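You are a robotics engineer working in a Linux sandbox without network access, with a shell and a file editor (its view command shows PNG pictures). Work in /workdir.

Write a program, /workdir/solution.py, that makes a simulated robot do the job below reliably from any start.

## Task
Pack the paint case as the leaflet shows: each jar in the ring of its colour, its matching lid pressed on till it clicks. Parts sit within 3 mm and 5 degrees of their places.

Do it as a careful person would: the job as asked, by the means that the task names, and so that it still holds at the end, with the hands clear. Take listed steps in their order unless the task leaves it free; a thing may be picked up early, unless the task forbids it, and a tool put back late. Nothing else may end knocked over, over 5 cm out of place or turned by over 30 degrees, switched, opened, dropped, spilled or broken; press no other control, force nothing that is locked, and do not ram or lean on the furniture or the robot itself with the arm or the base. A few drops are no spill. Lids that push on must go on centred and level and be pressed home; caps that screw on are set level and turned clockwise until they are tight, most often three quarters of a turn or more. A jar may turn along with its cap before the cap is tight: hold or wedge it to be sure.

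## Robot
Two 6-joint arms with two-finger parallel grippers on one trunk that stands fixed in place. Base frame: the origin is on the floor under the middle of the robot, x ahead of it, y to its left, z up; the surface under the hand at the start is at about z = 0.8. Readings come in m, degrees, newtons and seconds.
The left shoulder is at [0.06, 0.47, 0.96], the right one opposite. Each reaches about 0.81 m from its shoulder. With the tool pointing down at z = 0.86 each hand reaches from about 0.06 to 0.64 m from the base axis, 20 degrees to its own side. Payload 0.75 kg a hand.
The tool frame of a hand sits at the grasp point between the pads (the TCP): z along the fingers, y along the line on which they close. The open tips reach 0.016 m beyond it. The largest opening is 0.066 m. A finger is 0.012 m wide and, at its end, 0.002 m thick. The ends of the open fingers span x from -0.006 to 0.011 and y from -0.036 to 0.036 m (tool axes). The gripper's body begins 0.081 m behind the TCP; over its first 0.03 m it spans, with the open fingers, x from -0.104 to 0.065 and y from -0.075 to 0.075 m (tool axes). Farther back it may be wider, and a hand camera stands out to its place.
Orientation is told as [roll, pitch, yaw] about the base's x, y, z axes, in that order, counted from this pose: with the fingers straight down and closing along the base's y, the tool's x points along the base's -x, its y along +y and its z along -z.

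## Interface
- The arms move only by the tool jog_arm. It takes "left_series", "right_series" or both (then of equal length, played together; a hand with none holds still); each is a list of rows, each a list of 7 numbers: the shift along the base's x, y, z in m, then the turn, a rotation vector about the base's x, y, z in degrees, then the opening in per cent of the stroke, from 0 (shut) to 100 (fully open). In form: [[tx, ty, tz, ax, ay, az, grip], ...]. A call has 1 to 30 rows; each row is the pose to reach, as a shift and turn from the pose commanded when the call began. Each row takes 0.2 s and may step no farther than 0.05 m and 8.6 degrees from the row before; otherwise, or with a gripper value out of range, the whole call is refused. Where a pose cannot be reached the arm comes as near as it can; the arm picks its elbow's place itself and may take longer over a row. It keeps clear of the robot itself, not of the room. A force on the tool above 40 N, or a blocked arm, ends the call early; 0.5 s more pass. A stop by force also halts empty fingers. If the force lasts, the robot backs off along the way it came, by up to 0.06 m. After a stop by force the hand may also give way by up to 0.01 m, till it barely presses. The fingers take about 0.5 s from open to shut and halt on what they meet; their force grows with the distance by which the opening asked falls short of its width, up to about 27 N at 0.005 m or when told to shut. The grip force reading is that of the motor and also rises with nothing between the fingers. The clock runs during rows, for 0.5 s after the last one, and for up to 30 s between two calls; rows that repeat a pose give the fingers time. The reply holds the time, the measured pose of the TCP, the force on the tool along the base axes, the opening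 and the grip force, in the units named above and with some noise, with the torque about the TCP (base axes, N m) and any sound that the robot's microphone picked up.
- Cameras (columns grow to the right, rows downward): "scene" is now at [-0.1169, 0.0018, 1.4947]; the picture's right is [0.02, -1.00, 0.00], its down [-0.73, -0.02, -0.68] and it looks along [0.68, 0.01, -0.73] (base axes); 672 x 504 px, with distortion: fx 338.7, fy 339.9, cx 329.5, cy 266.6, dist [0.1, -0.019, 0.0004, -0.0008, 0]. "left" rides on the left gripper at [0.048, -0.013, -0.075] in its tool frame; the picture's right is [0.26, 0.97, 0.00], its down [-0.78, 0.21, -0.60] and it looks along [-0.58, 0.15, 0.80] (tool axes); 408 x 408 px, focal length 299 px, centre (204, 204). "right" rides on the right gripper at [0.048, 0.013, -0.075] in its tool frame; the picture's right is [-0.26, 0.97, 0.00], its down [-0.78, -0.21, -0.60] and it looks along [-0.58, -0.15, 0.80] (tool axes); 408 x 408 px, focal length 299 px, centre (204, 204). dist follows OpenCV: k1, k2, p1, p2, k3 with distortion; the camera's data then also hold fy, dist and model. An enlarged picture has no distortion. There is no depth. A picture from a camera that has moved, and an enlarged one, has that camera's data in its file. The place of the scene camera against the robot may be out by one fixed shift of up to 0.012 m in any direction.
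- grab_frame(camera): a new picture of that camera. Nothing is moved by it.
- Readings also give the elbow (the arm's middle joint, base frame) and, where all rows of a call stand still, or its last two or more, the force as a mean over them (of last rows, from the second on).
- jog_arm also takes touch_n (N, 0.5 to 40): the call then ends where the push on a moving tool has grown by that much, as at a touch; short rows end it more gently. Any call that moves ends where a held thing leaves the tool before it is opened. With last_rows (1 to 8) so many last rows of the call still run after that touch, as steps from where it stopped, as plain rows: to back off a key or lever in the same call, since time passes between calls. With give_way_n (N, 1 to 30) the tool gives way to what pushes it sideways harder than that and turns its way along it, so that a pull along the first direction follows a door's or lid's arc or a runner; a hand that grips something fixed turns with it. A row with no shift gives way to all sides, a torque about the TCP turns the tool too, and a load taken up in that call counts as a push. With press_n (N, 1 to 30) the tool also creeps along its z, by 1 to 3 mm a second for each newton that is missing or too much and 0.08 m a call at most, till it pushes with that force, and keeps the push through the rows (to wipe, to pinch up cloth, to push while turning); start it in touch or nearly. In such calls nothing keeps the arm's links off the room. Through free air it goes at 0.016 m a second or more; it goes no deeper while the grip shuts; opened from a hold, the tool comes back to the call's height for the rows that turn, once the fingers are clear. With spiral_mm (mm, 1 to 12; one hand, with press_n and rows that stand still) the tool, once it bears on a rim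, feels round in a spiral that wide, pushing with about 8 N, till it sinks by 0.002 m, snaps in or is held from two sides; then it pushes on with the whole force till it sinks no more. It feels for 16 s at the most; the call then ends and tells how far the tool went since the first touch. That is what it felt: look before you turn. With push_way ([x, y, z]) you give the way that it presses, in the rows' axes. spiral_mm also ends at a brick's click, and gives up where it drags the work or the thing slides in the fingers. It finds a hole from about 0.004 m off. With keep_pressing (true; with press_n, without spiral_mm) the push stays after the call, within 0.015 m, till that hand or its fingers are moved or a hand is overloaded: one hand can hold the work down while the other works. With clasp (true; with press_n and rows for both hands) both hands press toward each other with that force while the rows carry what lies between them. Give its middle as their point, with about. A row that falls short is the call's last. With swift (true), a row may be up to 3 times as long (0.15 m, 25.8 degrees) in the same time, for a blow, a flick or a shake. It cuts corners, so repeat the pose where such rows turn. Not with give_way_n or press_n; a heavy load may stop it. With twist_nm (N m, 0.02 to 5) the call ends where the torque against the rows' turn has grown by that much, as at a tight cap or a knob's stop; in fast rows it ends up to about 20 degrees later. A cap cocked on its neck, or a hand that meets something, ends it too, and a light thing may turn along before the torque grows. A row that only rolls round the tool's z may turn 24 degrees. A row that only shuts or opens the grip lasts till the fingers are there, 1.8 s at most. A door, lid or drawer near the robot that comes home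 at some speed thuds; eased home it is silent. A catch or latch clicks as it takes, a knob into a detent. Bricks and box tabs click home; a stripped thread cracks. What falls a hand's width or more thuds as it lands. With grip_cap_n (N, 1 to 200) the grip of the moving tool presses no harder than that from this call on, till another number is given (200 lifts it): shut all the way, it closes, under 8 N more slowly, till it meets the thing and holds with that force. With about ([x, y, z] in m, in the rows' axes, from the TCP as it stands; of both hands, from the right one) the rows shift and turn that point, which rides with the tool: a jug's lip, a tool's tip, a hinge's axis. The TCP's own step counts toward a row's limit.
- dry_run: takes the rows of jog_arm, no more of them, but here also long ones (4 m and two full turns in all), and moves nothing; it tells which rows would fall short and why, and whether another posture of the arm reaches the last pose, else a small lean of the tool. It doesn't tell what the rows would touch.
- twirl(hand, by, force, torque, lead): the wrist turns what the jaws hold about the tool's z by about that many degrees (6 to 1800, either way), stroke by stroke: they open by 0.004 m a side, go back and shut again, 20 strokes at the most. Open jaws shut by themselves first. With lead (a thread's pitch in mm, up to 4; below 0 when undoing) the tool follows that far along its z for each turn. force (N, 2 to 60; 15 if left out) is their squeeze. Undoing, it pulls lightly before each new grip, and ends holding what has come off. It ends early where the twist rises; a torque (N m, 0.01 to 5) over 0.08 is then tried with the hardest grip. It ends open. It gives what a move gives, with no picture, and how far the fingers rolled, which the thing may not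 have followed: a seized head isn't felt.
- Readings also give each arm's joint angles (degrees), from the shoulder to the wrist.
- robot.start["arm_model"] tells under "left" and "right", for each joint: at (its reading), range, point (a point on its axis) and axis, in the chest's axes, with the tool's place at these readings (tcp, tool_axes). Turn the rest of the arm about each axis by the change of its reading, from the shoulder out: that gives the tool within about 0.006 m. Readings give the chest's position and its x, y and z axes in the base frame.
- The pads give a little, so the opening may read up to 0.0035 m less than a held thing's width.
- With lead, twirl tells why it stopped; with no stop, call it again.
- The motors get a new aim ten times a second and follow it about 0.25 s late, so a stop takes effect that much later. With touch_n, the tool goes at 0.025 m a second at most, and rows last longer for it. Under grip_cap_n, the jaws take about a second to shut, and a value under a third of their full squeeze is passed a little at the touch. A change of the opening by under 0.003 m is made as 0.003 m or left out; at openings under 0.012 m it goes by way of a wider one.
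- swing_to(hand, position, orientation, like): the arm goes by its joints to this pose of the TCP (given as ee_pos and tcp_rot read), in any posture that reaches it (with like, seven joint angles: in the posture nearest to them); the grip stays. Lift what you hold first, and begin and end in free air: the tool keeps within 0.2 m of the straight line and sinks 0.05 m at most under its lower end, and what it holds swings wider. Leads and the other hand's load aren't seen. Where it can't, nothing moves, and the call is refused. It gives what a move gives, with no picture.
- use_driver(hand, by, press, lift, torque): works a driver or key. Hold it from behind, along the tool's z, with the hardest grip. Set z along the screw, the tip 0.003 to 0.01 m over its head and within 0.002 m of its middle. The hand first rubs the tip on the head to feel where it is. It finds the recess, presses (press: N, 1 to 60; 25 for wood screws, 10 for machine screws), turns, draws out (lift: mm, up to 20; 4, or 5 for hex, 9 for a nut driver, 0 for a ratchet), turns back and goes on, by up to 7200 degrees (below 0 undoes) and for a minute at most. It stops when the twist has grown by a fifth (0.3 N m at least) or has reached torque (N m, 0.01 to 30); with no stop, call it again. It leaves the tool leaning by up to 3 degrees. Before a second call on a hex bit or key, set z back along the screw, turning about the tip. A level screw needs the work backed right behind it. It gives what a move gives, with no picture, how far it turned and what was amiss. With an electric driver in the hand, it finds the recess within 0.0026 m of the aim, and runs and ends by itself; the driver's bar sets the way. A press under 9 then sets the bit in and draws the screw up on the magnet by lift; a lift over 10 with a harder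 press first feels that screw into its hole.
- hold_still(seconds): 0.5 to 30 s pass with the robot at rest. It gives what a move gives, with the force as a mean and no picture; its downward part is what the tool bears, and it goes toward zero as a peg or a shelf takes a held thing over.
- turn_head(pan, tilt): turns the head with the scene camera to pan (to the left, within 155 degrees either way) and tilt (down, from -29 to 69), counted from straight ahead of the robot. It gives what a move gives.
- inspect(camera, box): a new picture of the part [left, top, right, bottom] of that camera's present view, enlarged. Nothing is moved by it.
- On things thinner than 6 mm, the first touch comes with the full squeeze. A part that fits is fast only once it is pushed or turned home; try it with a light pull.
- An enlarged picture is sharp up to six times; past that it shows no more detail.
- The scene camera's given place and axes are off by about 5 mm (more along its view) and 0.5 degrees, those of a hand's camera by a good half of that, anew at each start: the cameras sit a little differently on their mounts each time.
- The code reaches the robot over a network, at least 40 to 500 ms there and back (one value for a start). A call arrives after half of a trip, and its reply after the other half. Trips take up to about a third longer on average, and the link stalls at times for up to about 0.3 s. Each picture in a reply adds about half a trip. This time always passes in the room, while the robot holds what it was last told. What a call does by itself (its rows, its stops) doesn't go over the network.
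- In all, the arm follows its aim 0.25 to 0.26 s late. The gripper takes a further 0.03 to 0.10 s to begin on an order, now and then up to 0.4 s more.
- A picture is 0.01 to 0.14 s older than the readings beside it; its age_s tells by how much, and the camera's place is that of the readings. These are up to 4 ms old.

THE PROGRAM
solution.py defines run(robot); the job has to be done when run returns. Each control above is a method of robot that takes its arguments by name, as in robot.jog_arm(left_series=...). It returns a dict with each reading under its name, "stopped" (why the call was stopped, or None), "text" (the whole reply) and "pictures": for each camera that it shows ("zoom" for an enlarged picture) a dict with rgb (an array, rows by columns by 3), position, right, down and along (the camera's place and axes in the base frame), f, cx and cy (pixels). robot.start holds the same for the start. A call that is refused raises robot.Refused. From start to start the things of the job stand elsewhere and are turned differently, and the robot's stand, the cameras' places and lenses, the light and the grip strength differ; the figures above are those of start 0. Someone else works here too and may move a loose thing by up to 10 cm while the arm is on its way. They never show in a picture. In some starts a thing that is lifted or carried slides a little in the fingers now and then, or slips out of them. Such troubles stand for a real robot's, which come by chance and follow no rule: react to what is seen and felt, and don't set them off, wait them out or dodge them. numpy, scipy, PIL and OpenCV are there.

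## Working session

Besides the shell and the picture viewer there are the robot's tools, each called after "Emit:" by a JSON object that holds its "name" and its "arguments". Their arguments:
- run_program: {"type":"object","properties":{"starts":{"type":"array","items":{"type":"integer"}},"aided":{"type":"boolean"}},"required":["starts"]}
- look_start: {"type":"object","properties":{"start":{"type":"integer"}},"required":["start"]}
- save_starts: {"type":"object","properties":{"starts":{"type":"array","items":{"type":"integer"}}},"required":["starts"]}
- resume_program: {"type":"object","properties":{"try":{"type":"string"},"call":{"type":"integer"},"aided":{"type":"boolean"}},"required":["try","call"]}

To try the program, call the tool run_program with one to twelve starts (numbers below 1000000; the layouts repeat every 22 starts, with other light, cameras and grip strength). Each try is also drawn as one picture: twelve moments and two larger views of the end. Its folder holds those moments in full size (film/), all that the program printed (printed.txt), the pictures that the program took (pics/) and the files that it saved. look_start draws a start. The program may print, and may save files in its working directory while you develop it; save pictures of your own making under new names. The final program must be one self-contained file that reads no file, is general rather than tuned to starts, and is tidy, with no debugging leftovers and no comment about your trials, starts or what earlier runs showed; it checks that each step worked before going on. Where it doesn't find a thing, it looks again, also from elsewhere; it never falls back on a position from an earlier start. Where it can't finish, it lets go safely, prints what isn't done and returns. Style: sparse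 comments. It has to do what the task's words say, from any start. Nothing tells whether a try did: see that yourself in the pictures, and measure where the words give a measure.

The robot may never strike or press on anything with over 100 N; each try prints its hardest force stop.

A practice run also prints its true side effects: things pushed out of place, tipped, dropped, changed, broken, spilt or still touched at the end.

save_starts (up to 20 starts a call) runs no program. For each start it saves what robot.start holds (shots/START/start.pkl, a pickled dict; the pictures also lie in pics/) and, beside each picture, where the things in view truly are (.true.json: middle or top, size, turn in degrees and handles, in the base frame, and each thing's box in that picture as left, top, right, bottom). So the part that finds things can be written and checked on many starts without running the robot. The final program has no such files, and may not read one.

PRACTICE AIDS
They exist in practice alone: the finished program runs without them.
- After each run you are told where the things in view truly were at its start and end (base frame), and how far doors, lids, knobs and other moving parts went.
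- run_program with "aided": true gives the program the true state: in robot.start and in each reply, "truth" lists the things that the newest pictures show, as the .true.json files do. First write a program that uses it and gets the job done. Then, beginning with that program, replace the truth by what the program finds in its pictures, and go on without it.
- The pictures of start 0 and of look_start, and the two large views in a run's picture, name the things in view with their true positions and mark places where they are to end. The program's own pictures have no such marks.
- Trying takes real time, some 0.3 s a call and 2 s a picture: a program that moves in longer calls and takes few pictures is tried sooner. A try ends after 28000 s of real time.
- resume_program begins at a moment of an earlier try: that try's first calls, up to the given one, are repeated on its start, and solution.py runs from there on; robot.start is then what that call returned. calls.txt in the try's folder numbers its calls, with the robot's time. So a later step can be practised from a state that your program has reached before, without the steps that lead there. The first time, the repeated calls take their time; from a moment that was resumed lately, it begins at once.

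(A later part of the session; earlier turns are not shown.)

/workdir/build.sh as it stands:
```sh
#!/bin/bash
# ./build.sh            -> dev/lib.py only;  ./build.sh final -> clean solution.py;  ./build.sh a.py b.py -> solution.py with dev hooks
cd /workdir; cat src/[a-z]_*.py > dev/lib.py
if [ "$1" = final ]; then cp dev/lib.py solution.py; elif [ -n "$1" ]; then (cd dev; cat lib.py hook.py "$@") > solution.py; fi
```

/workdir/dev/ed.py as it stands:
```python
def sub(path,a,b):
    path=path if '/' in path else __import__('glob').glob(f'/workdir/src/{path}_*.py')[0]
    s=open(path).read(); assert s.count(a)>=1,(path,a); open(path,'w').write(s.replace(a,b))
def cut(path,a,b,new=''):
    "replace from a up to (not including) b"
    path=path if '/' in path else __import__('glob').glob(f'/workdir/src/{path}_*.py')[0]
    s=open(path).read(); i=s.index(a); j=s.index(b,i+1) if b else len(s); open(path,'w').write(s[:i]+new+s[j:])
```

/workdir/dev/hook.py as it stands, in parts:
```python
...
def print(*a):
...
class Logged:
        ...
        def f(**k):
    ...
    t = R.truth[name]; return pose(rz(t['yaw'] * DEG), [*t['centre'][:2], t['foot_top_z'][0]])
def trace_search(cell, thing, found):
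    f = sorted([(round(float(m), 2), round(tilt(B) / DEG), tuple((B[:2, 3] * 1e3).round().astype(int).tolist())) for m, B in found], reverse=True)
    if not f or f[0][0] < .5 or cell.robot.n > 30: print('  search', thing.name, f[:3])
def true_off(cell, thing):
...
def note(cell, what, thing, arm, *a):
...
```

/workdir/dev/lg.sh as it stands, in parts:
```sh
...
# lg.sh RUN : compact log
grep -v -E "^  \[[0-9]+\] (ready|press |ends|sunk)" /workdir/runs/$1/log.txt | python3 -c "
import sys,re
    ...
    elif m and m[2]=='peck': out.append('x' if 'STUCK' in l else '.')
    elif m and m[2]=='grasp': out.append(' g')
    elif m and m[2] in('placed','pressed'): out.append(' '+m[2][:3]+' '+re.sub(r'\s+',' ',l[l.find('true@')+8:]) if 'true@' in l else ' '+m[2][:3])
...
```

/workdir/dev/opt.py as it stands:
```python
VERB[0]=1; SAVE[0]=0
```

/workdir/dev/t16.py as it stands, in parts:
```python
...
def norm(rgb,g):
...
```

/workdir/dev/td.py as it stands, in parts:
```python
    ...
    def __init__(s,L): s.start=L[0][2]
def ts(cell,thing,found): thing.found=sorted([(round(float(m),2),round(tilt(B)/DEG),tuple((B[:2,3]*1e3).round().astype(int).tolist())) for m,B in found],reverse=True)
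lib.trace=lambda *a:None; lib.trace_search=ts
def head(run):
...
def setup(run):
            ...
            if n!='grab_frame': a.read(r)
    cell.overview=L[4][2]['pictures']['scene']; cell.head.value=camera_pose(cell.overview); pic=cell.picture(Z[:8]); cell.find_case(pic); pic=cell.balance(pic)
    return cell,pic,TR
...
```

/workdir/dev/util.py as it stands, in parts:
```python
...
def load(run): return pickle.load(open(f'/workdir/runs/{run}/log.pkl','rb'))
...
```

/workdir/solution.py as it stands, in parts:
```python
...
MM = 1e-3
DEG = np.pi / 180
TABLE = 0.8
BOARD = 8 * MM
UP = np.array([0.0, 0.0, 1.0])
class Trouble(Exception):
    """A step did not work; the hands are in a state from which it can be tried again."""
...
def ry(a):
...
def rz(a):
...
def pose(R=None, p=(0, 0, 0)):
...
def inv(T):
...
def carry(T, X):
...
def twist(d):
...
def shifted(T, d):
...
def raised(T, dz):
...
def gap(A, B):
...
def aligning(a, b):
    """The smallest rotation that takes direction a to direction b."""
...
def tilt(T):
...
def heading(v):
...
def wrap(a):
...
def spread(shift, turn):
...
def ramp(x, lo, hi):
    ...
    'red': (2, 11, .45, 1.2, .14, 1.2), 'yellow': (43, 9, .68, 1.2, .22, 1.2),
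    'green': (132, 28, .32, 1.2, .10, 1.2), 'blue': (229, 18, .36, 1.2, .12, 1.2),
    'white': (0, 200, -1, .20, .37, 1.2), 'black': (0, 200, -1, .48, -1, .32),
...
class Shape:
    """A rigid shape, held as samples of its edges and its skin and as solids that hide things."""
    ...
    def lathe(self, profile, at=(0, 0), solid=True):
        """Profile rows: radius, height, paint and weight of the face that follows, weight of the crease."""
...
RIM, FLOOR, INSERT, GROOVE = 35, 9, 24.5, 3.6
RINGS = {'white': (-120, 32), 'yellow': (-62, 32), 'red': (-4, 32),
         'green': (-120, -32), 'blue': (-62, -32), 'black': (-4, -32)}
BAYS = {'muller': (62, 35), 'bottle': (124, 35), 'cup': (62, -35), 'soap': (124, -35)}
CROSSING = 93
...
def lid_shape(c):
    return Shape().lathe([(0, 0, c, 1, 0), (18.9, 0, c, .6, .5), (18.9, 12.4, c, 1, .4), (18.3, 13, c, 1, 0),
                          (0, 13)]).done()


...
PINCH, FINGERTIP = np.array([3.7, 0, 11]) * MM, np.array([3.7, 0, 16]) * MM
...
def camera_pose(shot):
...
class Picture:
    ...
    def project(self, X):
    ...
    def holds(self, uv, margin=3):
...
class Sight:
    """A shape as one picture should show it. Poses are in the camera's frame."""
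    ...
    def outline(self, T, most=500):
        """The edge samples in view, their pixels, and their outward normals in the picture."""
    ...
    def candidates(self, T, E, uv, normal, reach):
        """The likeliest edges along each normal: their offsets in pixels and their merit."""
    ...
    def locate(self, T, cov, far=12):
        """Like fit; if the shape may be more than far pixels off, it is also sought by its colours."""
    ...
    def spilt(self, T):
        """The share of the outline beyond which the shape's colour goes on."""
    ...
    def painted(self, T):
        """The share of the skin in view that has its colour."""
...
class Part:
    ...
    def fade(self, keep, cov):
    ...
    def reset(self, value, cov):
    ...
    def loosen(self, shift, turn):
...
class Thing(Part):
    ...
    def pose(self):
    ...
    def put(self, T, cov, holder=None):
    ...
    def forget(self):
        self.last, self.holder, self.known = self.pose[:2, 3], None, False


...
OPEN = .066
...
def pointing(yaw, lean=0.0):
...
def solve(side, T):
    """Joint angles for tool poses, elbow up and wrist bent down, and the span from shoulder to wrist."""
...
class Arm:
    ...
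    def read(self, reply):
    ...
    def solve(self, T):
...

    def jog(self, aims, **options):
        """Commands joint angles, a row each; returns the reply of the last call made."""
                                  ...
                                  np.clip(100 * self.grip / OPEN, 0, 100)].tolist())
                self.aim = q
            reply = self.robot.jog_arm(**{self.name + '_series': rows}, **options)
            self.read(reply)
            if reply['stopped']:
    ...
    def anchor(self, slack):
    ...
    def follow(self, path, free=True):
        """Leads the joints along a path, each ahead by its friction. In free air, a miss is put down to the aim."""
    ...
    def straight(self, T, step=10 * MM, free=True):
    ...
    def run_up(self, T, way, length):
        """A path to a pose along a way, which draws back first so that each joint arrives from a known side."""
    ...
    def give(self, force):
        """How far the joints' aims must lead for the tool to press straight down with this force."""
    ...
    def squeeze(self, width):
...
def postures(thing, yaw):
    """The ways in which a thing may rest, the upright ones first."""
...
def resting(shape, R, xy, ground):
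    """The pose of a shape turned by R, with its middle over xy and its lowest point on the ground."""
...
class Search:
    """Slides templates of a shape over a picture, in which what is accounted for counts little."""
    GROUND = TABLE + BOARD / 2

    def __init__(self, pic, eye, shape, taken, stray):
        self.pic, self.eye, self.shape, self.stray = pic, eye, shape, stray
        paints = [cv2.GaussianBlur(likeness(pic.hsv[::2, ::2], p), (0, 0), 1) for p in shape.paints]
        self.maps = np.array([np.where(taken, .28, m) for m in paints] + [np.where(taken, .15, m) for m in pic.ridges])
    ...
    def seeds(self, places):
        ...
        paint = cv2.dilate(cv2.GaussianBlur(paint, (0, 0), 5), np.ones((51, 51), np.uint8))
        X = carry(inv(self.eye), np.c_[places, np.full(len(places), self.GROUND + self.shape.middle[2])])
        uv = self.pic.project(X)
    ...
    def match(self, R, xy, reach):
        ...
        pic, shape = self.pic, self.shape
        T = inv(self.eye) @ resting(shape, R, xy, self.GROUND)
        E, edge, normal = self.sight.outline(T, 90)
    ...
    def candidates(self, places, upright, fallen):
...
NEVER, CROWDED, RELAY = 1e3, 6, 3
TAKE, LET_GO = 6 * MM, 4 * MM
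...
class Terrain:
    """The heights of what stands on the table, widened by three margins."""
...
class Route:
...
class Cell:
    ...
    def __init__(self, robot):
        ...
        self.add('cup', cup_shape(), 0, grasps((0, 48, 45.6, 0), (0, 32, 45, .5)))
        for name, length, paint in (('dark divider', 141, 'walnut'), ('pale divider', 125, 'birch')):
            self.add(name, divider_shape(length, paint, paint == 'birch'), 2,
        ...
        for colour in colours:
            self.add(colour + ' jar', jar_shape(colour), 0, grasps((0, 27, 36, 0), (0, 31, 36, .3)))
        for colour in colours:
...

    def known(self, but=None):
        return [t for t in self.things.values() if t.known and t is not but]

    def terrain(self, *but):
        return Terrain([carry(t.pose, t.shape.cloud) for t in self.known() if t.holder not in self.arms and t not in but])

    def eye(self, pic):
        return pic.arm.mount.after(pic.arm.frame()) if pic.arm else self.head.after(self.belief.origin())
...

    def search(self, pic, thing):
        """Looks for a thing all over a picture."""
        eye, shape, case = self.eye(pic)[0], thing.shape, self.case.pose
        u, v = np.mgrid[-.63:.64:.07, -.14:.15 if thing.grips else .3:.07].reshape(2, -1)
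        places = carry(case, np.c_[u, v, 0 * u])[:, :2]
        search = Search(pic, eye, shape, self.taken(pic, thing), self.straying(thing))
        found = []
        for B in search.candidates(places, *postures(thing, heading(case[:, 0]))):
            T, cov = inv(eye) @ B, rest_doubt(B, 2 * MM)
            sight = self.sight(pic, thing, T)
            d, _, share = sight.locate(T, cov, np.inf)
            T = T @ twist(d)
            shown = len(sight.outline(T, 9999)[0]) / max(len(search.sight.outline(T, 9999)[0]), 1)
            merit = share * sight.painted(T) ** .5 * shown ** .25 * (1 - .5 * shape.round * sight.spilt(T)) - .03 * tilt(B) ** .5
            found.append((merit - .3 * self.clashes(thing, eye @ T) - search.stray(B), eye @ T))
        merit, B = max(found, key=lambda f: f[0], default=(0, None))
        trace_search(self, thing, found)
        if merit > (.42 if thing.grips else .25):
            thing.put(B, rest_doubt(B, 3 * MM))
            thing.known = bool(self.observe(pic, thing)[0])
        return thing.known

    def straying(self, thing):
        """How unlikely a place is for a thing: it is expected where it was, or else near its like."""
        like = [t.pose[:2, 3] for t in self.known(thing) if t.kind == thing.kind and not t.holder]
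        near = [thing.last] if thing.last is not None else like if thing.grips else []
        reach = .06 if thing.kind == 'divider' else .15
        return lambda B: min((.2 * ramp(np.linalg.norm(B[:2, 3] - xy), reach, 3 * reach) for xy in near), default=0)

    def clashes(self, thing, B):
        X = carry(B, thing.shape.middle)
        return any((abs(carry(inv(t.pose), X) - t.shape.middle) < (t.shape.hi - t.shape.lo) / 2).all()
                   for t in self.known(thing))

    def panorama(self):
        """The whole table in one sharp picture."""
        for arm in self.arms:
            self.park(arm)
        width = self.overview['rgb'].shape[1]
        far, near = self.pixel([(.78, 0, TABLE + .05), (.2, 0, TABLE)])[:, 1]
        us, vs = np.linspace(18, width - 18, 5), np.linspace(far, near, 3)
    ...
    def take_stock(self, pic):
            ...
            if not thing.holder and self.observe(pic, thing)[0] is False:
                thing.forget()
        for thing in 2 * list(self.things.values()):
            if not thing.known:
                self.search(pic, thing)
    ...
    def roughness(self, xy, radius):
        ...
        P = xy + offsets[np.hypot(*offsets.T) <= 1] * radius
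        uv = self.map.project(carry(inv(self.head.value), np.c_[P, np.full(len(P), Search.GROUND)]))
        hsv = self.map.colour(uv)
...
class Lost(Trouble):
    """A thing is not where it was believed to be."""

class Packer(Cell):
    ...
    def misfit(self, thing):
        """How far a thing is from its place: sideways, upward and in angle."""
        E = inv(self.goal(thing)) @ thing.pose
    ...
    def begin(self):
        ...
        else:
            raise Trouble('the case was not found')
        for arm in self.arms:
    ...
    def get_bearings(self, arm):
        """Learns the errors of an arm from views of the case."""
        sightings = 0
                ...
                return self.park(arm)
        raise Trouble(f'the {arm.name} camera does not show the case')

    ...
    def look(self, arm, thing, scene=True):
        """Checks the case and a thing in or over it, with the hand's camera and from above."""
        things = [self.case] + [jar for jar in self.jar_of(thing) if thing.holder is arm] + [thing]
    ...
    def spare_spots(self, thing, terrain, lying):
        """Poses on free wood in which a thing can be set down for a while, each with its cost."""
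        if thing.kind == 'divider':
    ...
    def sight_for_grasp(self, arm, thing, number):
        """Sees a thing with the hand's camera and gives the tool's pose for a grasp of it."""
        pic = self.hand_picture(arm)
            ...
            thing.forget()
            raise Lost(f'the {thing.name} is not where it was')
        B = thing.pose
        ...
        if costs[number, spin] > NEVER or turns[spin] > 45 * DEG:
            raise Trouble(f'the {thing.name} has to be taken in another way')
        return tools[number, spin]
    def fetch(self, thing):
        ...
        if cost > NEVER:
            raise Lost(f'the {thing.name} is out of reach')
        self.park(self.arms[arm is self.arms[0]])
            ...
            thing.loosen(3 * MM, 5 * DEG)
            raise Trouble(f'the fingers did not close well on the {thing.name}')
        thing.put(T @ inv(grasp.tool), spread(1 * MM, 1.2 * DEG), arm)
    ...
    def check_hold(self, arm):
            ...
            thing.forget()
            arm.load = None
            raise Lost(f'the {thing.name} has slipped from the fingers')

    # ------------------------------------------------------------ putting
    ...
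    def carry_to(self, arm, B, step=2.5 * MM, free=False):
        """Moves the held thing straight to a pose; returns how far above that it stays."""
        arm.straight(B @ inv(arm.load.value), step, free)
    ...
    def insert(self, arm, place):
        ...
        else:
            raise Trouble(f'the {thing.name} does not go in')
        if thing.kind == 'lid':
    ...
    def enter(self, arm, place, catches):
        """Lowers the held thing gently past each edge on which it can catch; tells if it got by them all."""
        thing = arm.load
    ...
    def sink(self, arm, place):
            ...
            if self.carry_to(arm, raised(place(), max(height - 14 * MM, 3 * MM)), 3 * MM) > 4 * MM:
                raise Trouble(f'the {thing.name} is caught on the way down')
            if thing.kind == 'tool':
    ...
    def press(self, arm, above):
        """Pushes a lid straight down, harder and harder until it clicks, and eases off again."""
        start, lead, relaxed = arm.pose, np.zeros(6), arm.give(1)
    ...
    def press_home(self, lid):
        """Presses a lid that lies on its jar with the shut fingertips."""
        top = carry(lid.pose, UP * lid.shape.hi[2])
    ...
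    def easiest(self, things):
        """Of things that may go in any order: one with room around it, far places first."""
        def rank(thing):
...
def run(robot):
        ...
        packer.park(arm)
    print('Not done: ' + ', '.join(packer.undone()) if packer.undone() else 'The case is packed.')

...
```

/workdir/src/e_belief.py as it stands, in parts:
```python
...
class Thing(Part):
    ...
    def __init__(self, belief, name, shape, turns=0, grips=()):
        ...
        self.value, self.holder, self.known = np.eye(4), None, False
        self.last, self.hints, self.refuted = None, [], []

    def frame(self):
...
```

View /tmp/b.jpg

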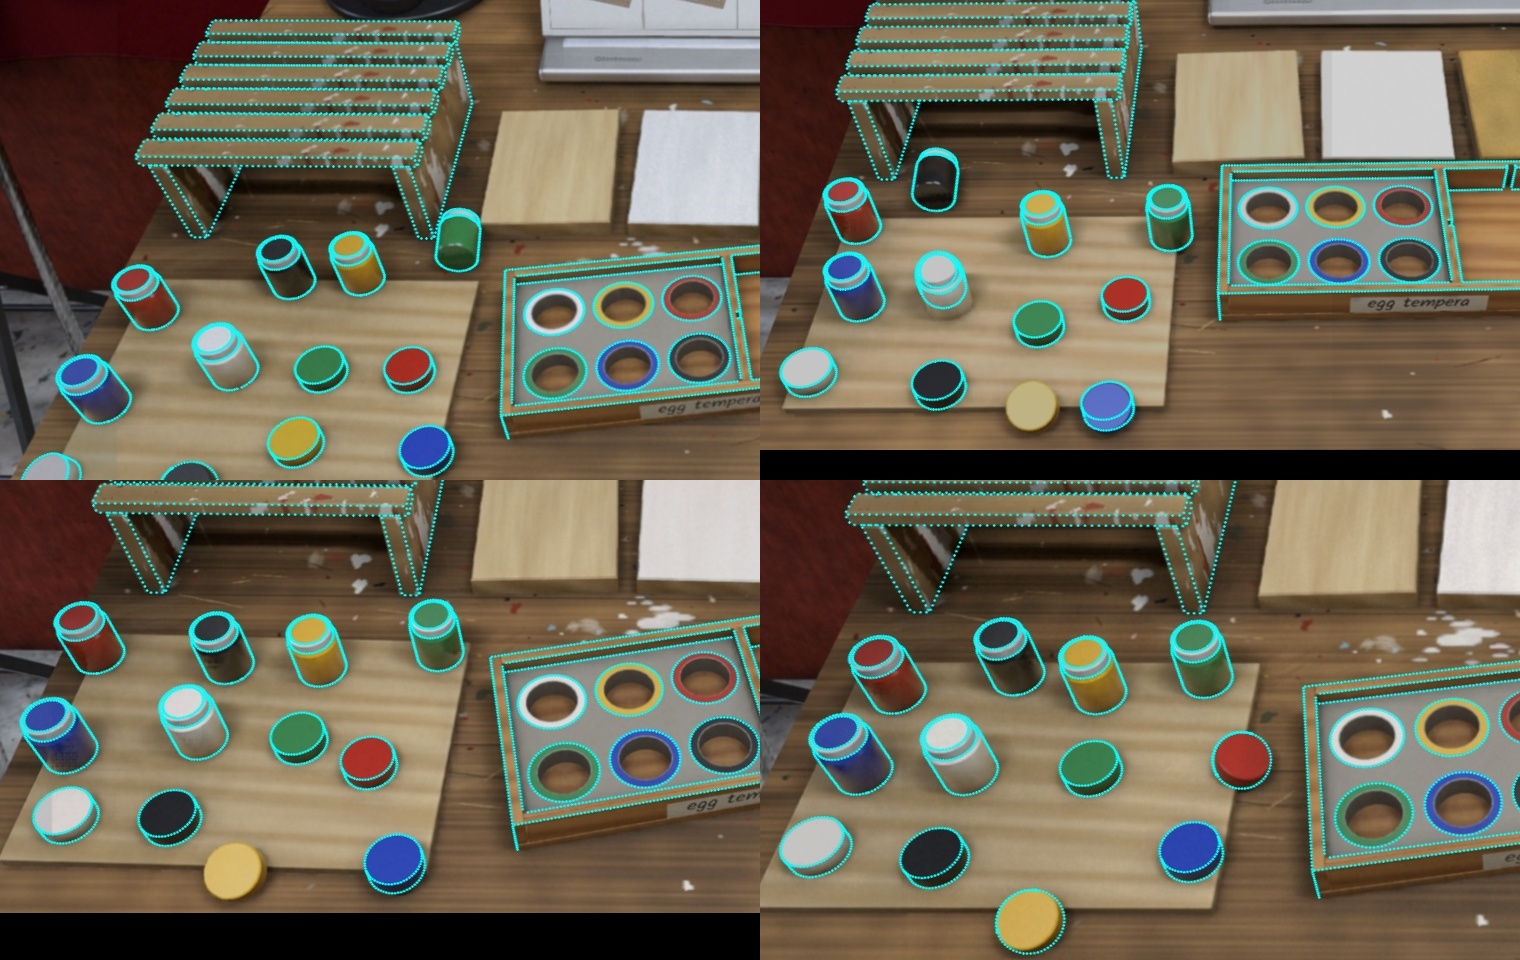

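```bash
cd /workdir/dev && python3 - <<'E'
from ed import *
# ---- paints
sub('b',"    'green': (132,","    'lemon': (50, 8, .36, 1.2, .30, 1.2), 'green': (132,")
sub('c',"""    return Shape().lathe([(0, 0, c, 1, 0), (18.9, 0, c, .6, .5), (18.9, 12.4, c, 1, .4), (18.3, 13, c, 1, 0),
                          (0, 13)]).done()""","""    top = 'lemon' if c == 'yellow' else c
    return Shape().lathe([(0, 0, c, 1, 0), (18.9, 0, c, .6, .5), (18.9, 12.4, c, 1, .4), (18.3, 13, top, 1, 0),
                          (0, 13)]).done()""")
# ---- search
sub('g','''    GROUND = TABLE + BOARD / 2

    def __init__(self, pic, eye, shape, taken, stray):
        self.pic, self.eye, self.shape, self.stray = pic, eye, shape, stray
''','''
    def __init__(self, pic, eye, shape, taken, stray, ground):
        self.pic, self.eye, self.shape, self.stray, self.ground = pic, eye, shape, stray, ground
''')
sub('g',"np.full(len(places), self.GROUND + self.shape.middle[2])","np.full(len(places), TABLE + self.shape.middle[2])")
sub('g',"resting(shape, R, xy, self.GROUND)","resting(shape, R, xy, self.ground(xy))")
sub('i',"Search.GROUND","TABLE + BOARD / 2")
cut('i','    def search(','    def panorama(','''    def search(self, pic, thing):
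        """Looks for a thing all over a picture. What a hand's camera finds is checked in the view from above."""
        case, stray = self.case.pose, self.straying(thing)
        near, far = (-.14, .15) if thing.last is None else (-.21, .22)
        u, v = np.mgrid[-.63:.64:.07, near:far if thing.grips else .3:.07].reshape(2, -1)
        search = Search(pic, self.eye(pic)[0], thing.shape, self.taken(pic, thing), stray, self.ground)
        poses = search.candidates(carry(case, np.c_[u, v, 0 * u])[:, :2], *postures(thing, heading(case[:, 0])))
        found = []
        for B in poses + thing.hints:
            merit, _, B = self.judge(pic, thing, B)
            if pic.arm and merit > .2:
                second, weight, _ = self.judge(self.map, thing, B)
                merit = (merit + second) / (1 + weight)
            found.append((merit - .03 * tilt(B) ** .5 - .3 * self.clashes(thing, B) - stray(B), B))
        found.sort(key=lambda f: -f[0])
        trace_search(self, thing, found, pic)
        if not pic.arm:
            thing.hints = [B for merit, B in found[:4] if merit > .2]
        for merit, B in found[:1]:
            if merit > (.42 if thing.grips else .25):
                thing.put(B, rest_doubt(B, 3 * MM), self.case if self.in_case(B[:2, 3]) else None)
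                if not self.observe(pic, thing)[0]:
                    thing.holder, thing.known = None, False
                elif pic.arm:
                    self.observe(self.map, thing)
                thing.checked = bool(pic.arm)
        return thing.known

    def judge(self, pic, thing, B):
        """The merit of a pose for a thing in a picture, the most that its view allows, and that pose refined."""
        eye, shape = self.eye(pic)[0], thing.shape
        T = inv(eye) @ B
        sight = self.sight(pic, thing, T)
        if len(sight.outline(T)[0]) < 22:
            return 0, 0, B
        d, _, share = sight.locate(T, rest_doubt(B, 3 * MM if pic.arm else 2 * MM), np.inf)
        T = T @ twist(d)
        shown = len(sight.outline(T, 9999)[0]) / max(len(Sight(pic, shape, UP).outline(T, 9999)[0]), 1)
        most = pic.holds(pic.project(carry(T, shape.cloud))).mean() ** .5 * shown ** .35
        return most * share * sight.painted(T) ** .5 * (1 - .5 * shape.round * sight.spilt(T)), most, eye @ T

    def in_case(self, xy):
        return (abs(carry(inv(self.case.pose), np.r_[xy, TABLE])[:2]) < self.case.shape.hi[:2]).all()

    def ground(self, xy):
        if not self.in_case(xy):
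            return TABLE + BOARD / 2
        return TABLE + (INSERT if carry(inv(self.case.pose), np.r_[xy, TABLE])[0] < 28 * MM else FLOOR) * MM

    def straying(self, thing):
        """How unlikely a place is for a thing: it is expected where it was, or else near its like."""
        like = [t.pose[:2, 3] for t in self.known(thing) if t.kind == thing.kind and not t.holder]
        near = [thing.last] if thing.last is not None else like if thing.grips else []
        reach = .06 if thing.kind == 'divider' else .15

        def stray(B):
            xy = B[:2, 3]
            away = min((ramp(np.linalg.norm(xy - other), reach, 3 * reach) for other in near), default=0)
            refuted = sum(np.linalg.norm(xy - other) < 15 * MM for other in thing.refuted)
            return .2 * away + .08 * min(refuted, 2) + self.in_case(xy) * (.08 if thing.handled else .3)
        return stray

    def clashes(self, thing, B):
        X = carry(B, thing.shape.middle)
        return any((abs(carry(inv(t.pose), X) - t.shape.middle) < (t.shape.hi - t.shape.lo) / 2 - 3 * MM).all()
                   for t in self.known(thing) if t is not self.case)

''')
sub('i',"""    def terrain(self, *but):
        return Terrain([carry(t.pose, t.shape.cloud) for t in self.known() if t.holder not in self.arms and t not in but])
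""","""    def terrain(self, *but):
        standing = [t for t in self.things.values() if t.holder not in self.arms and t not in but]
        return Terrain([carry(B, t.shape.cloud) for t in standing for B in ([t.pose] if t.known else t.hints[:1])])
""")
sub('i',"grasps((0, 27, 36, 0), (0, 31, 36, .3)))","grasps((0, 27, 36, 0), (0, 31, 36, .3), (0, 13, 36, .6)))")
sub('e',"""        self.last, self.hints, self.refuted = None, [], []
""","""        self.checked, self.handled = False, False
        self.last, self.hints, self.refuted = None, [], []
""")
sub('e',"""        self.last, self.holder, self.known = self.pose[:2, 3], None, False
""","""        self.last, self.hints, self.holder, self.known = self.pose[:2, 3], [], None, False
""")
# ---- arm: a refused call leaves the aim as it was
sub('f',"""                self.aim = q
            reply = self.robot.jog_arm(**{self.name + '_series': rows}, **options)
""","""            reply = self.robot.jog_arm(**{self.name + '_series': rows})
            self.aim = q
""")
sub('f',"def jog(self, aims, **options):","def jog(self, aims):")
s=open('hook.py').read()
s=s.replace("def trace_search(cell, thing, found):","def trace_search(cell, thing, found, pic):").replace("if not f or f[0][0] < .5 or cell.robot.n > 30: print('  search', thing.name, f[:3])","if not f or f[0][0] < .5 or cell.robot.n > 20: print('  search', pic.arm.name[0] if pic.arm else 's', thing.name, f[:3])")
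open('hook.py','w').write(s)
s=open('td.py').read().replace("def ts(cell,thing,found)","def ts(cell,thing,found,pic)"); open('td.py','w').write(s)
E
cat > /workdir/src/j_job.py <<'E'


# ---------------------------------------------------------------- the job

STEPS = [['pale divider'], ['dark divider'], ['muller'], ['bottle'], ['cup'], ['soap'],
         [c + ' jar' for c in RINGS], [c + ' lid' for c in RINGS]]
LID_SEAT = 37
# Heights above its place at which a part can catch on the way down, in mm.
CATCHES = {'pale divider': [RIM - FLOOR], 'dark divider': [40, RIM - FLOOR, 20], 'tool': [40],
           'jar': [INSERT - FLOOR], 'lid': [46 - LID_SEAT]}


class Lost(Trouble):
    """A thing is not where it was believed to be."""


class Aim:
    """Where to try next to get a thing in, given where it has caught so far."""
    GRID = np.mgrid[-6:7, -6:7].reshape(2, -1).T * .25 * MM

    def __init__(self, place):
        self.place, self.drift = place, np.zeros(2)
        self.odds = np.exp(-(self.GRID ** 2).sum(1) / MM ** 2)

    def at(self, height):
        return shifted(self.place(), np.r_[self.GRID[self.odds.argmax()] - self.drift, height])

    def missed(self, B):
        miss = (B - self.place())[:2, 3]
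        self.drift = np.clip(self.drift + .3 * (miss - self.GRID[self.odds.argmax()]), -MM, MM)
        self.odds *= 1 - .6 * np.exp(-((self.GRID - miss) ** 2).sum(1) / (.65 * MM) ** 2)


class Packer(Cell):
    def __init__(self, robot):
        super().__init__(robot)
        self.route, self.origin, self.closed = None, None, set()
        self.mishaps = Trouble, robot.Refused

    def jar_of(self, thing):
        return [self.things[thing.name.replace('lid', 'jar')]] if thing.kind == 'lid' else []

    def mate(self, thing):
        """The part in the case that a thing has to fit onto, if any."""
        mates = [self.things['pale divider']] if thing.name == 'dark divider' else self.jar_of(thing)
        return [t for t in mates if t.holder is self.case]

    def goal(self, thing):
        """Where a thing belongs. It goes by its mate, once that stands in the case."""
        word = thing.name.split()[0]
        xy = (CROSSING, 0) if thing.kind == 'divider' else BAYS.get(word) or RINGS[word]
        place = np.r_[xy, FLOOR + LID_SEAT * (thing.kind == 'lid')] * MM
        for mate in self.mate(thing):
            off = carry(mate.value, UP * mate.shape.hi[2] * .9)[:2] - place[:2]
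            place[:2] += off if thing.kind == 'lid' else np.clip(.7 * off, -.6 * MM, .6 * MM)
        return self.case.pose @ pose(rz(np.pi / 2 * (word == 'dark')), place)

    def misfit(self, thing):
        """How far a thing is from its place: sideways, upward and in angle."""
        E = inv(self.goal(thing)) @ thing.pose
        shift = carry(E, thing.shape.middle) - thing.shape.middle
        yaw = wrap(heading(E[:, 0]) * thing.turns) / max(thing.turns, 1)
        return np.hypot(*shift[:2]), shift[2], np.hypot(tilt(E), yaw)

    def placed(self, thing):
        if not thing.known or thing.holder in self.arms:
            return False
        aside, above, askew = self.misfit(thing)
        if thing.kind == 'lid':
            return aside < 3 * MM and above < 6 * MM and askew < 9 * DEG
        return aside < 2.4 * MM and above < (3 if thing.kind == 'divider' else 5) * MM and askew < 4 * DEG

    def done(self, thing):
        if thing.kind == 'lid':
            return thing in self.closed
        return self.placed(thing) or any(thing in self.jar_of(lid) for lid in self.closed)

    # ------------------------------------------------------------ looking

    def begin(self):
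        for arm in self.arms:
            self.calibrate(self.picture([self.robot.start['pictures'][arm.name]], arm))
            self.park(arm)
        for tilt_down in (50, 56, 44):
            self.aim_head(0, tilt_down)
            if self.find_case(pic := self.panorama()):
                break
        else:
            raise Trouble('the case was not found')
        self.take_stock(self.balance(pic))
        for arm in self.arms:
            self.get_bearings(arm)
        for thing in self.things.values():
            if thing.grips and (not thing.known or self.doubtful(thing)):
                self.attempt(self.seek, thing)

    def aim_head(self, pan, tilt_down):
        self.robot.turn_head(pan=pan, tilt=tilt_down)
        self.overview = self.robot.grab_frame(camera='scene')['pictures']['scene']
        self.head.reset(camera_pose(self.overview), spread(8 * MM, .4 * DEG))

    def get_bearings(self, arm):
        """Learns the errors of an arm from views of the case."""
        sightings = 0
        for yaw in (15, 65, 40, -10, 90):
            point = carry(self.case.pose, np.array([-40 + 20 * arm.side, 0, INSERT]) * MM)
            pic = self.view(arm, point, arm.side * yaw * DEG)
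            sightings += bool(self.observe(pic, self.case)[0])
            if sightings == 2:
                self.balance(pic)
                return self.park(arm)
        raise Trouble(f'the {arm.name} camera does not show the case')

    def doubtful(self, thing):
        return not thing.checked and (tilt(thing.pose) > 6 * DEG or thing.last is not None)

    def seek(self, thing):
        """Looks for a thing with the hands' cameras: where it seems to be, where it was, and along the table."""
        if thing.known:
            thing.hints, thing.holder, thing.known = [thing.pose] + thing.hints, None, False
        stray, spots = self.straying(thing), []
        along = [self.case.pose @ pose(None, (u, v, 0)) for u in (-.27, .25, -.42, .38, 0) for v in (-.06, .07)]
        likely = [B[:2, 3] for B in thing.hints] + ([] if thing.last is None else [thing.last])
        for xy in likely + [B[:2, 3] for B in sorted(along, key=stray)]:
            if all(np.linalg.norm(xy - other) > 50 * MM for other in spots):
                spots.append(xy)
        for xy in spots[:1] + spots:
            arm = self.arms[int(xy[1] < 0)]
            self.park(self.other(arm))
            self.outlook = (self.outlook + 50) % 110
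            if self.search(self.view(arm, np.r_[xy, TABLE + .02], arm.side * (self.outlook - 30) * DEG), thing):
                return
        thing.refuted += [B[:2, 3] for B in thing.hints[:1]]
        raise Lost(f'the {thing.name} was not found')

    def look(self, arm, thing, scene=True):
        """Checks the case and a thing in or over it, with the hand's camera and from above."""
        things = [self.case] + [mate for mate in self.mate(thing) if thing.holder is arm] + [thing]
        self.case.loosen([.2 * MM, .2 * MM, 0], [0, 0, .05 * DEG])
        if thing.holder is arm:
            thing.fade(1, self.slip(thing) * .1 ** 2)
        verdicts = [self.observe(self.hand_picture(arm), *things)]
        if scene or not all(verdicts[0]):
            verdicts.append(self.observe(self.scene_picture(thing.pose[:3, 3], .11), *things))
        if not any(v[0] for v in verdicts):
            raise Lost('the case is not where it was')
        if not any(v[-1] for v in verdicts):
            if thing.holder is not arm:
                thing.forget()
                thing.hints = [self.goal(thing)]
            raise Lost(f'the {thing.name} is not to be seen')

    # ------------------------------------------------------------ taking

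    def plan(self, thing):
        terrain = self.terrain(thing, *self.jar_of(thing))
        stops = [(self.goal(thing), 0)]
        route = Route(self.arms, thing, stops, terrain)
        held = thing.holder in self.arms
        if (route.next_stop(thing.holder) if held else route.start())[0] > RELAY + 1:
            if not held:
                self.map = self.panorama()
            route = Route(self.arms, thing, stops + self.spare_spots(thing, terrain, tilt(thing.pose) > 40 * DEG), terrain)
        return route

    def spare_spots(self, thing, terrain, lying):
        """Poses on free wood in which a thing can be set down for a while, each with its cost."""
        if thing.kind == 'divider':
            return []
        reach = thing.shape.hi[0] + (12 if lying else 8) * MM
        u, v = np.mgrid[-.5:.51:.02, -.135:.1:.015].reshape(2, -1)
        outside = (abs(u) > .17 + reach) | (abs(v) > .085 + reach)
        rim = reach * np.array([rz(a)[0] for a in np.arange(12) * np.pi / 6])
        free = [(self.roughness(X[:2], reach + 6 * MM) + 2 * (terrain.far[terrain.cell(X + rim)] > 0).mean(), X[:2])
                for X in carry(self.case.pose, np.c_[u, v, 0 * u][outside])
                if not terrain.wide[terrain.cell(X + rim)].any()]
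        spots = []
        for rough, xy in sorted(free, key=lambda f: f[0]):
            if rough < 1 and all(np.linalg.norm(xy - other) > 45 * MM for _, other in spots):
                spots.append((rough, xy))
        turns = [rz(heading(self.case.pose[:, 0]) + k * np.pi / 6) for k in range(3 if thing.turns else 1)]
        turns += [rz(k * np.pi / 4) @ ry(np.pi / 2) for k in range(8 * lying)]
        return [(resting(thing.shape, R, xy, TABLE), RELAY + rough) for rough, xy in spots[:30] for R in turns]

    def sight_for_grasp(self, arm, thing, number):
        """Sees a thing with the hand's camera and gives the tool's pose for a grasp of it."""
        pic = self.hand_picture(arm)
        near = [t for t in self.known(thing) if t.grips and not t.holder and gap(t.pose, thing.pose)[0] < .075]
        thing.loosen(1 * MM, 1 * DEG)
        if not self.observe(pic, thing, *near)[0]:
            thing.forget(refuted=not thing.checked)
            raise Lost(f'the {thing.name} is not where it was')
        B = thing.pose
        if tilt(B) < 6 * DEG:
            middle = pose(None, thing.shape.middle)
            thing.value = thing.value @ middle @ pose(aligning(UP, B[2, :3])) @ inv(middle)
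        costs, tools = rate(arm, thing, thing.pose, TAKE, self.terrain(thing, *self.jar_of(thing)))
        turns = np.array([gap(T, arm.pose)[1] for T in tools[number]])
        spin = np.argmin(costs[number] + 3 * turns)
        if costs[number, spin] > NEVER or turns[spin] > 45 * DEG:
            raise Trouble(f'the {thing.name} has to be taken in another way')
        return tools[number, spin]

    def fetch(self, thing):
        self.route = self.plan(thing)
        cost, arm, number = self.route.start()
        grasp = thing.grips[number]
        note(self, 'fetch', thing, arm, cost, grasp)
        if cost > 2 * CROWDED and not thing.checked:
            return self.seek(thing)
        if cost > NEVER:
            thing.forget(refuted=True)
            raise Lost(f'the {thing.name} is out of reach')
        self.park(self.other(arm))
        costs, tools = rate(arm, thing, thing.pose, TAKE, self.route.terrain)
        arm.grip = min(grasp.width + 2 * TAKE, OPEN)
        self.hover(arm, backed(tools[number, costs[number].argmin()], 60 * MM))
        arm.straight(backed(self.sight_for_grasp(arm, thing, number), 28 * MM))
        T = self.sight_for_grasp(arm, thing, number)
        for short in (18, 6):
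            arm.straight(backed(T, short * MM), 5 * MM)
        arm.straight(T, 2 * MM, free=False)
        note(self, 'grasp', thing, arm, T)
        arm.squeeze(grasp.width - 10 * MM)
        if abs(arm.width + 1.2 * MM - grasp.width) > 3 * MM:
            arm.squeeze(grasp.width + 2 * TAKE)
            thing.loosen(3 * MM, 5 * DEG)
            raise Trouble(f'the fingers did not close well on the {thing.name}')
        self.origin = T @ inv(grasp.tool)
        thing.put(self.origin, spread(1 * MM, 1.2 * DEG), arm)
        arm.load, arm.hold, thing.handled = thing, arm.width, True
        arm.anchor(arm.slack)
        arm.straight(raised(arm.pose, 45 * MM), 5 * MM)
        self.check_hold(arm)
        thing.fade(1, self.slip(thing) * .3 ** 2)
        self.observe(self.hand_picture(arm), thing)

    def check_hold(self, arm):
        thing = arm.load
        if arm.width < arm.hold - min(6 * MM, arm.hold * .6):
            thing.forget()
            thing.hints, arm.load = [self.goal(thing)] * (gap(thing.pose, self.goal(thing))[0] < .08), None
            raise Lost(f'the {thing.name} has slipped from the fingers')

    # ------------------------------------------------------------ putting

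    def deliver(self, arm):
        thing = arm.load
        cost, stop, spin = self.route.next_stop(arm)
        if cost > NEVER or stop == 0 and cost > RELAY + 2:
            self.route = self.plan(thing)
            cost, stop, spin = self.route.next_stop(arm)
        note(self, 'deliver', thing, arm, cost, stop)
        if cost > NEVER:
            self.set_down(arm, self.origin)
            raise Trouble(f'the {thing.name} has to be taken in another way')
        if stop == 0:
            self.insert(arm, lambda: self.goal(thing) @ spin)
        else:
            self.set_down(arm, self.route.stops[stop][0] @ spin)

    def carry_to(self, arm, B, step=2.5 * MM, free=False):
        """Moves the held thing straight to a pose; returns how far above that it stays."""
        arm.straight(B @ inv(arm.load.value), step, free)
        self.check_hold(arm)
        return arm.load.pose[2, 3] - B[2, 3]

    def arrive(self, arm, B):
        arm.follow(arm.run_up(B @ inv(arm.load.value), -UP, 8 * MM))
        self.check_hold(arm)

    def set_down(self, arm, B):
        thing = arm.load
        self.travel(arm, raised(B, 30 * MM) @ inv(thing.value))
        self.check_hold(arm)
        self.observe(self.hand_picture(arm), self.case, thing)
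        self.observe(self.scene_picture(thing.pose[:3, 3], .11), thing)
        self.arrive(arm, raised(B, 15 * MM))
        self.sink(arm, lambda: B, BOARD + 4 * MM)
        self.release(arm, None)
        if not self.observe(self.hand_picture(arm), thing)[0]:
            thing.forget()
            raise Lost(f'the {thing.name} has not stayed where it was set down')

    def insert(self, arm, place):
        thing, aim = arm.load, Aim(place)
        catches = np.array(CATCHES.get(thing.name) or CATCHES[thing.kind]) * MM
        self.travel(arm, aim.at(catches[0] + 14 * MM) @ inv(thing.value))
        self.check_hold(arm)
        self.look(arm, thing)
        arm.clicked = False
        for attempt in range(12):
            self.arrive(arm, aim.at(catches[0] + 4 * MM))
            if thing.kind == 'divider' or attempt % 2 == 0:
                self.look(arm, thing)
            if self.enter(arm, aim, catches):
                break
            self.carry_to(arm, raised(thing.pose, catches[0] + 6 * MM - self.misfit(thing)[1]), 4 * MM)
        else:
            raise Trouble(f'the {thing.name} does not go in')
        if thing.kind == 'lid':
            self.press(arm, lambda: self.misfit(thing)[1])
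        elif thing.kind == 'tool':
            self.centre(arm, place)
        else:
            self.sink(arm, place)
        self.release(arm, self.case)
        if thing.kind == 'lid' and arm.clicked:
            self.closed.add(thing)
        self.look(arm, thing, scene=False)
        note(self, 'placed', thing, arm)

    def enter(self, arm, aim, catches):
        """Lowers the held thing gently past each edge on which it can catch; tells if it got by them all."""
        thing = arm.load
        self.arrive(arm, aim.at(catches[0] + 3 * MM))
        note(self, 'ready', thing, arm)
        for number, catch in enumerate(catches):
            for again in range(6 if number == 2 else 1):
                if again or self.misfit(thing)[1] > catch + 7 * MM:
                    self.carry_to(arm, aim.at(catch + 3 * MM), free=True)
                stuck = self.carry_to(arm, aim.at(catch - 3.5 * MM)) > 2 * MM
                note(self, 'peck', thing, arm, catch, stuck)
                if not stuck or arm.clicked:
                    break
                aim.missed(thing.pose)
            else:
                return False
            if thing.kind == 'divider' and catch < 30 * MM:
                thing.fade(1, self.slip(thing) * .2 ** 2)
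                self.look(arm, thing)
                ends = carry(thing.pose, np.outer([-1, 1], [thing.shape.hi[0], 0, 0]))[:, 2] - aim.at(catch)[2, 3]
                note(self, 'ends', thing, arm, ends)
                if ends.max() > -1 * MM:
                    return False
        return True

    def sink(self, arm, place, doubt=4 * MM):
        """Lowers the held thing until it stands on ground that is no more than doubt above its place."""
        thing = arm.load
        target = height = thing.pose[2, 3] - place()[2, 3]
        while True:
            target = max(target - 14 * MM, doubt - MM) if target > doubt + MM else target - 3 * MM
            lag, before = self.carry_to(arm, raised(place(), target)), height
            height = target + lag
            if height < doubt and lag > 1.2 * MM and (height < 1.5 * MM or before - height < .8 * MM) or height < -5 * MM:
                break
            if lag > 10 * MM:
                raise Trouble(f'the {thing.name} is caught on the way down')
            if thing.kind == 'tool' and height > doubt + 3 * MM and before - height > 3 * MM:
                arm.anchor(arm.slack)
                target = height
        note(self, 'sunk', thing, arm)

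    def centre(self, arm, place):
        """Sets a tool down until it stands in the middle of its compartment."""
        thing, drift = arm.load, np.zeros(3)
        for tolerance in np.array([1, 1.1, 1.2, 1.4, 1.6, np.inf]) * MM:
            self.sink(arm, lambda: shifted(place(), -drift))
            if self.misfit(thing)[0] < tolerance:
                return
            drift[:2] += .4 * (thing.pose - place())[:2, 3]
            for height in (5, 4):
                self.carry_to(arm, shifted(raised(place(), height * MM), -drift), free=True)

    def press(self, arm, above):
        """Pushes a lid straight down, harder and harder until it clicks, and eases off again."""
        start, lead, relaxed = arm.pose, np.zeros(6), arm.give(1)
        for force in range(3, 42, 4):
            if arm.clicked or above() < -3.5 * MM:
                break
            upright = arm.solve(raised(start, arm.pose[2, 3] - start[2, 3]))[0]
            lead += .6 * (upright - arm.q)
            aim = upright + lead + arm.give(force)
            reply = arm.jog([(arm.aim + aim) / 2, aim])
            note(self, 'press', arm.load, arm, force, above(), start, reply)
            if reply['stopped']:
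                return
        aim = arm.q + relaxed
        arm.jog([arm.aim + (aim - arm.aim) * k / 3 for k in (1, 2, 3)])
        arm.slack = relaxed

    def press_home(self, lid):
        """Presses a lid that lies on its jar with the shut fingertips."""
        top = carry(lid.pose, UP * lid.shape.hi[2])
        turns = [pointing(yaw, lean) for yaw in np.arange(24) * np.pi / 12 for lean in np.arange(5) * 11 * DEG]
        tools = np.array([pose(R, top - R @ FINGERTIP) for R in turns])
        terrain = self.terrain(lid, *self.jar_of(lid))
        costs = np.array([ease(arm, tools, 0, terrain, TABLE) for arm in self.arms])
        a, k = np.unravel_index(costs.argmin(), costs.shape)
        arm, R = self.arms[a], turns[k]
        self.park(self.other(arm))
        arm.grip = 0
        self.hover(arm, raised(tools[k], 25 * MM))
        self.look(arm, lid)
        T = pose(R, carry(lid.pose, UP * lid.shape.hi[2]) - R @ FINGERTIP)
        for _ in range(2):
            arm.follow(arm.run_up(raised(T, 5 * MM), -UP, 8 * MM))
        arm.clicked = False
        arm.straight(raised(T, -1 * MM), 2 * MM, free=False)
        self.press(arm, lambda: arm.pose[2, 3] - T[2, 3] + 4 * MM)
        if arm.clicked:
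            self.closed.add(lid)
        arm.straight(raised(arm.pose, 30 * MM), 6 * MM)
        lid.loosen(1 * MM, 2 * DEG)
        self.look(arm, lid)
        note(self, 'pressed', lid, arm)

    def release(self, arm, holder):
        thing = arm.load
        thing.put(thing.pose, spread(1 * MM, 1.5 * DEG), holder)
        arm.load, thing.checked = None, True
        arm.squeeze(arm.width + 2 * LET_GO + 1.5 * MM)
        arm.anchor(arm.slack)
        arm.straight(raised(backed(arm.pose, 20 * MM), 30 * MM), 6 * MM)

    # ------------------------------------------------------------ the whole

    def attempt(self, step, *arguments):
        """Takes a step. If it goes wrong, gets the hands clear, looks at the table if need be, and gives False."""
        try:
            step(*arguments)
            return True
        except self.mishaps as trouble:
            print(trouble)
            lost = isinstance(trouble, Lost)
        for arm in self.arms:
            try:
                if arm.pose[2, 3] < TABLE + .12:
                    arm.anchor(0 * arm.slack)
                    arm.straight(raised(arm.pose, 50 * MM), 6 * MM)
                if arm.load:
                    self.check_hold(arm)
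            except self.mishaps:
                lost = True
        try:
            if lost:
                self.take_stock(self.panorama())
        except self.mishaps as trouble:
            print(trouble)
        return False

    def advance(self, thing):
        if not self.case.known:
            self.take_stock(self.panorama())
        elif thing.holder in self.arms:
            self.deliver(thing.holder)
        elif not thing.known or self.doubtful(thing):
            self.seek(thing)
        elif self.placed(thing):
            self.press_home(thing)
        else:
            self.fetch(thing)

    def pack(self, thing):
        troubles = 0
        for _ in range(24):
            if self.done(thing) or troubles > 6:
                break
            troubles += (not self.attempt(self.advance, thing)) * (1 if thing.known else 2)
        for _ in range(3):
            if thing.holder in self.arms:
                self.attempt(self.set_down, thing.holder, self.origin)

    def easiest(self, things):
        """Of things that may go in any order: one with room around it, far places first."""
        def rank(thing):
            if not thing.known:
                return 2, 0
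            route = Route(self.arms, thing, [(self.goal(thing), 0)], self.terrain(thing, *self.jar_of(thing)))
            picks = min(rate(arm, thing, thing.pose, TAKE, route.terrain)[0].min() for arm in self.arms)
            return int(picks > CROWDED or tilt(thing.pose) > 40 * DEG), -route.held.min()
        return min(things, key=rank) if len(things) > 1 else things[0]

    def pack_all(self):
        for step in STEPS:
            things = [self.things[name] for name in step]
            things = [t for t in things if all(self.done(jar) for jar in self.jar_of(t))]
            while things := [t for t in things if not self.done(t)]:
                thing = self.easiest(things)
                self.pack(thing)
                things.remove(thing)
                if thing.holder in self.arms or thing.kind == 'divider' and not self.done(thing):
                    return
            if step == ['soap']:
                self.attempt(self.review)
                for thing in self.things.values():
                    if thing.kind == 'tool' and thing.holder is self.case:
                        self.pack(thing)

    def review(self):
        """Looks over all that is in the case, from above and with a hand's camera."""
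        for arm in self.arms:
            self.park(arm)
        packed = [t for t in self.known() if t.holder is self.case and not any(t in self.jar_of(c) for c in self.closed)]
        for thing in packed:
            thing.loosen(.6 * MM, .6 * DEG)
        self.case.loosen([1 * MM, 1 * MM, 0], [0, 0, .3 * DEG])
        verdicts = [self.observe(self.scene_picture(raised(self.case.pose, .03)[:3, 3], .19), self.case, *packed)]
        for arm, u in zip(self.arms, (-62, CROSSING)):
            point = carry(self.case.pose, np.array([u, 0, RIM]) * MM)
            if any(gap(t.pose, pose(None, point))[0] < .08 for t in packed):
                verdicts.append(self.observe(self.view(arm, point, arm.side * 30 * DEG), self.case, *packed))
                self.park(arm)
        for thing, *seen in list(zip([self.case] + packed, *verdicts))[1:]:
            note(self, 'review', thing, arm)
            if False in seen and True not in seen:
                self.closed.discard(thing)
                thing.forget()
                thing.hints = [self.goal(thing)]

    def undone(self):
        return [name for step in STEPS for name in step if not self.done(self.things[name])]

    def work(self):
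        self.begin()
        for _ in range(3):
            self.pack_all()
            if any(arm.load for arm in self.arms):
                break
            self.attempt(self.review)
            if not self.undone():
                break


def run(robot):
    packer = Packer(robot)
    for step in [packer.work] + [functools.partial(packer.park, arm) for arm in packer.arms]:
        try:
            step()
        except packer.mishaps as trouble:
            print(trouble)
    print('Not done: ' + ', '.join(packer.undone()) if packer.undone() else 'The case is packed.')
E
python3 - <<'E'
from ed import *
sub('i',"""    def known(self, but=None):""","""    def other(self, arm):
        return self.arms[arm is self.arms[0]]

    def known(self, but=None):""")
sub('j',"self.route, self.origin, self.closed = None, None, set()","self.route, self.origin, self.outlook, self.closed = None, None, 0, set()")
sub('j',"""            thing.forget()
            thing.hints, arm.load = [self.goal(thing)] * (gap(thing.pose, self.goal(thing))[0] < .08), None
""","""            arm.load = None
            self.lose(thing)
""")
sub('j',"""                thing.forget()
                thing.hints = [self.goal(thing)]
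""","""                self.lose(thing)
""")
sub('j',"""    def doubtful(self, thing):""","""    def lose(self, thing):
        \"\"\"Forgets where a thing is; if it was near its place, it may well be in it.\"\"\"
        near = gap(thing.pose, self.goal(thing))[0] < .08
        thing.forget()
        thing.hints = [self.goal(thing)] * int(near)

    def doubtful(self, thing):""")
E
sed -i "s/    elif m and m\[2\]=='grasp'/    elif m and m[2]=='review': pass\n    elif m and m[2]=='sunk': out.append('_')\n    elif m and m[2]=='grasp'/; s/(ready|press |ends|sunk)/(ready|press |ends)/" lg.sh
cd ..; ./build.sh opt.py; python3 -m pyflakes solution.py 2>/dev/null | head; cd dev; timeout 500 python3 td.py 020_start209 020_start210 020_start217 & cd /workdir/dev; timeout 500 python3 td.py 020_start216 019_start4 009_start118; wait
```

```text
020_start216 50s
   red lid WRONG [-3. -1.  5.] tilt 42/25 (0.66, 41, (382, 199)) []
020_start209 53s
   MISSING yellow lid [(-0.2, 47, (531, -221)), (-0.2, 1, (559, -233)), (-0.2, 0, (559, -232))]
019_start4 46s
   muller [ 4. -3. -3.] tilt 1/0 (0.83, 1, (464, -415)) [(0.72, 81, (443, -400))]
   bottle [ 0. -1. -1.] tilt 1/0 (0.59, 1, (498, -314)) [(0.5, 22, (524, -326))]
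020_start210 46s
   MISSING yellow lid [(0.07, 63, (651, -348)), (0.07, 63, (650, -347)), (0.02, 81, (572, -267))]
020_start217 51s
   white jar WRONG [ 6.  3. -0.] tilt 28/0 (0.65, 28, (497, 280)) [(0.52, 42, (410, 370))]
   black jar [-3. -1.  0.] tilt 91/90 (0.53, 92, (595, 307)) [(0.44, 91, (698, 103))]
   MISSING yellow lid [(0.02, 53, (708, -411)), (0.02, 51, (709, -410)), (0.01, 55, (704, -410))]
009_start118 62s
```

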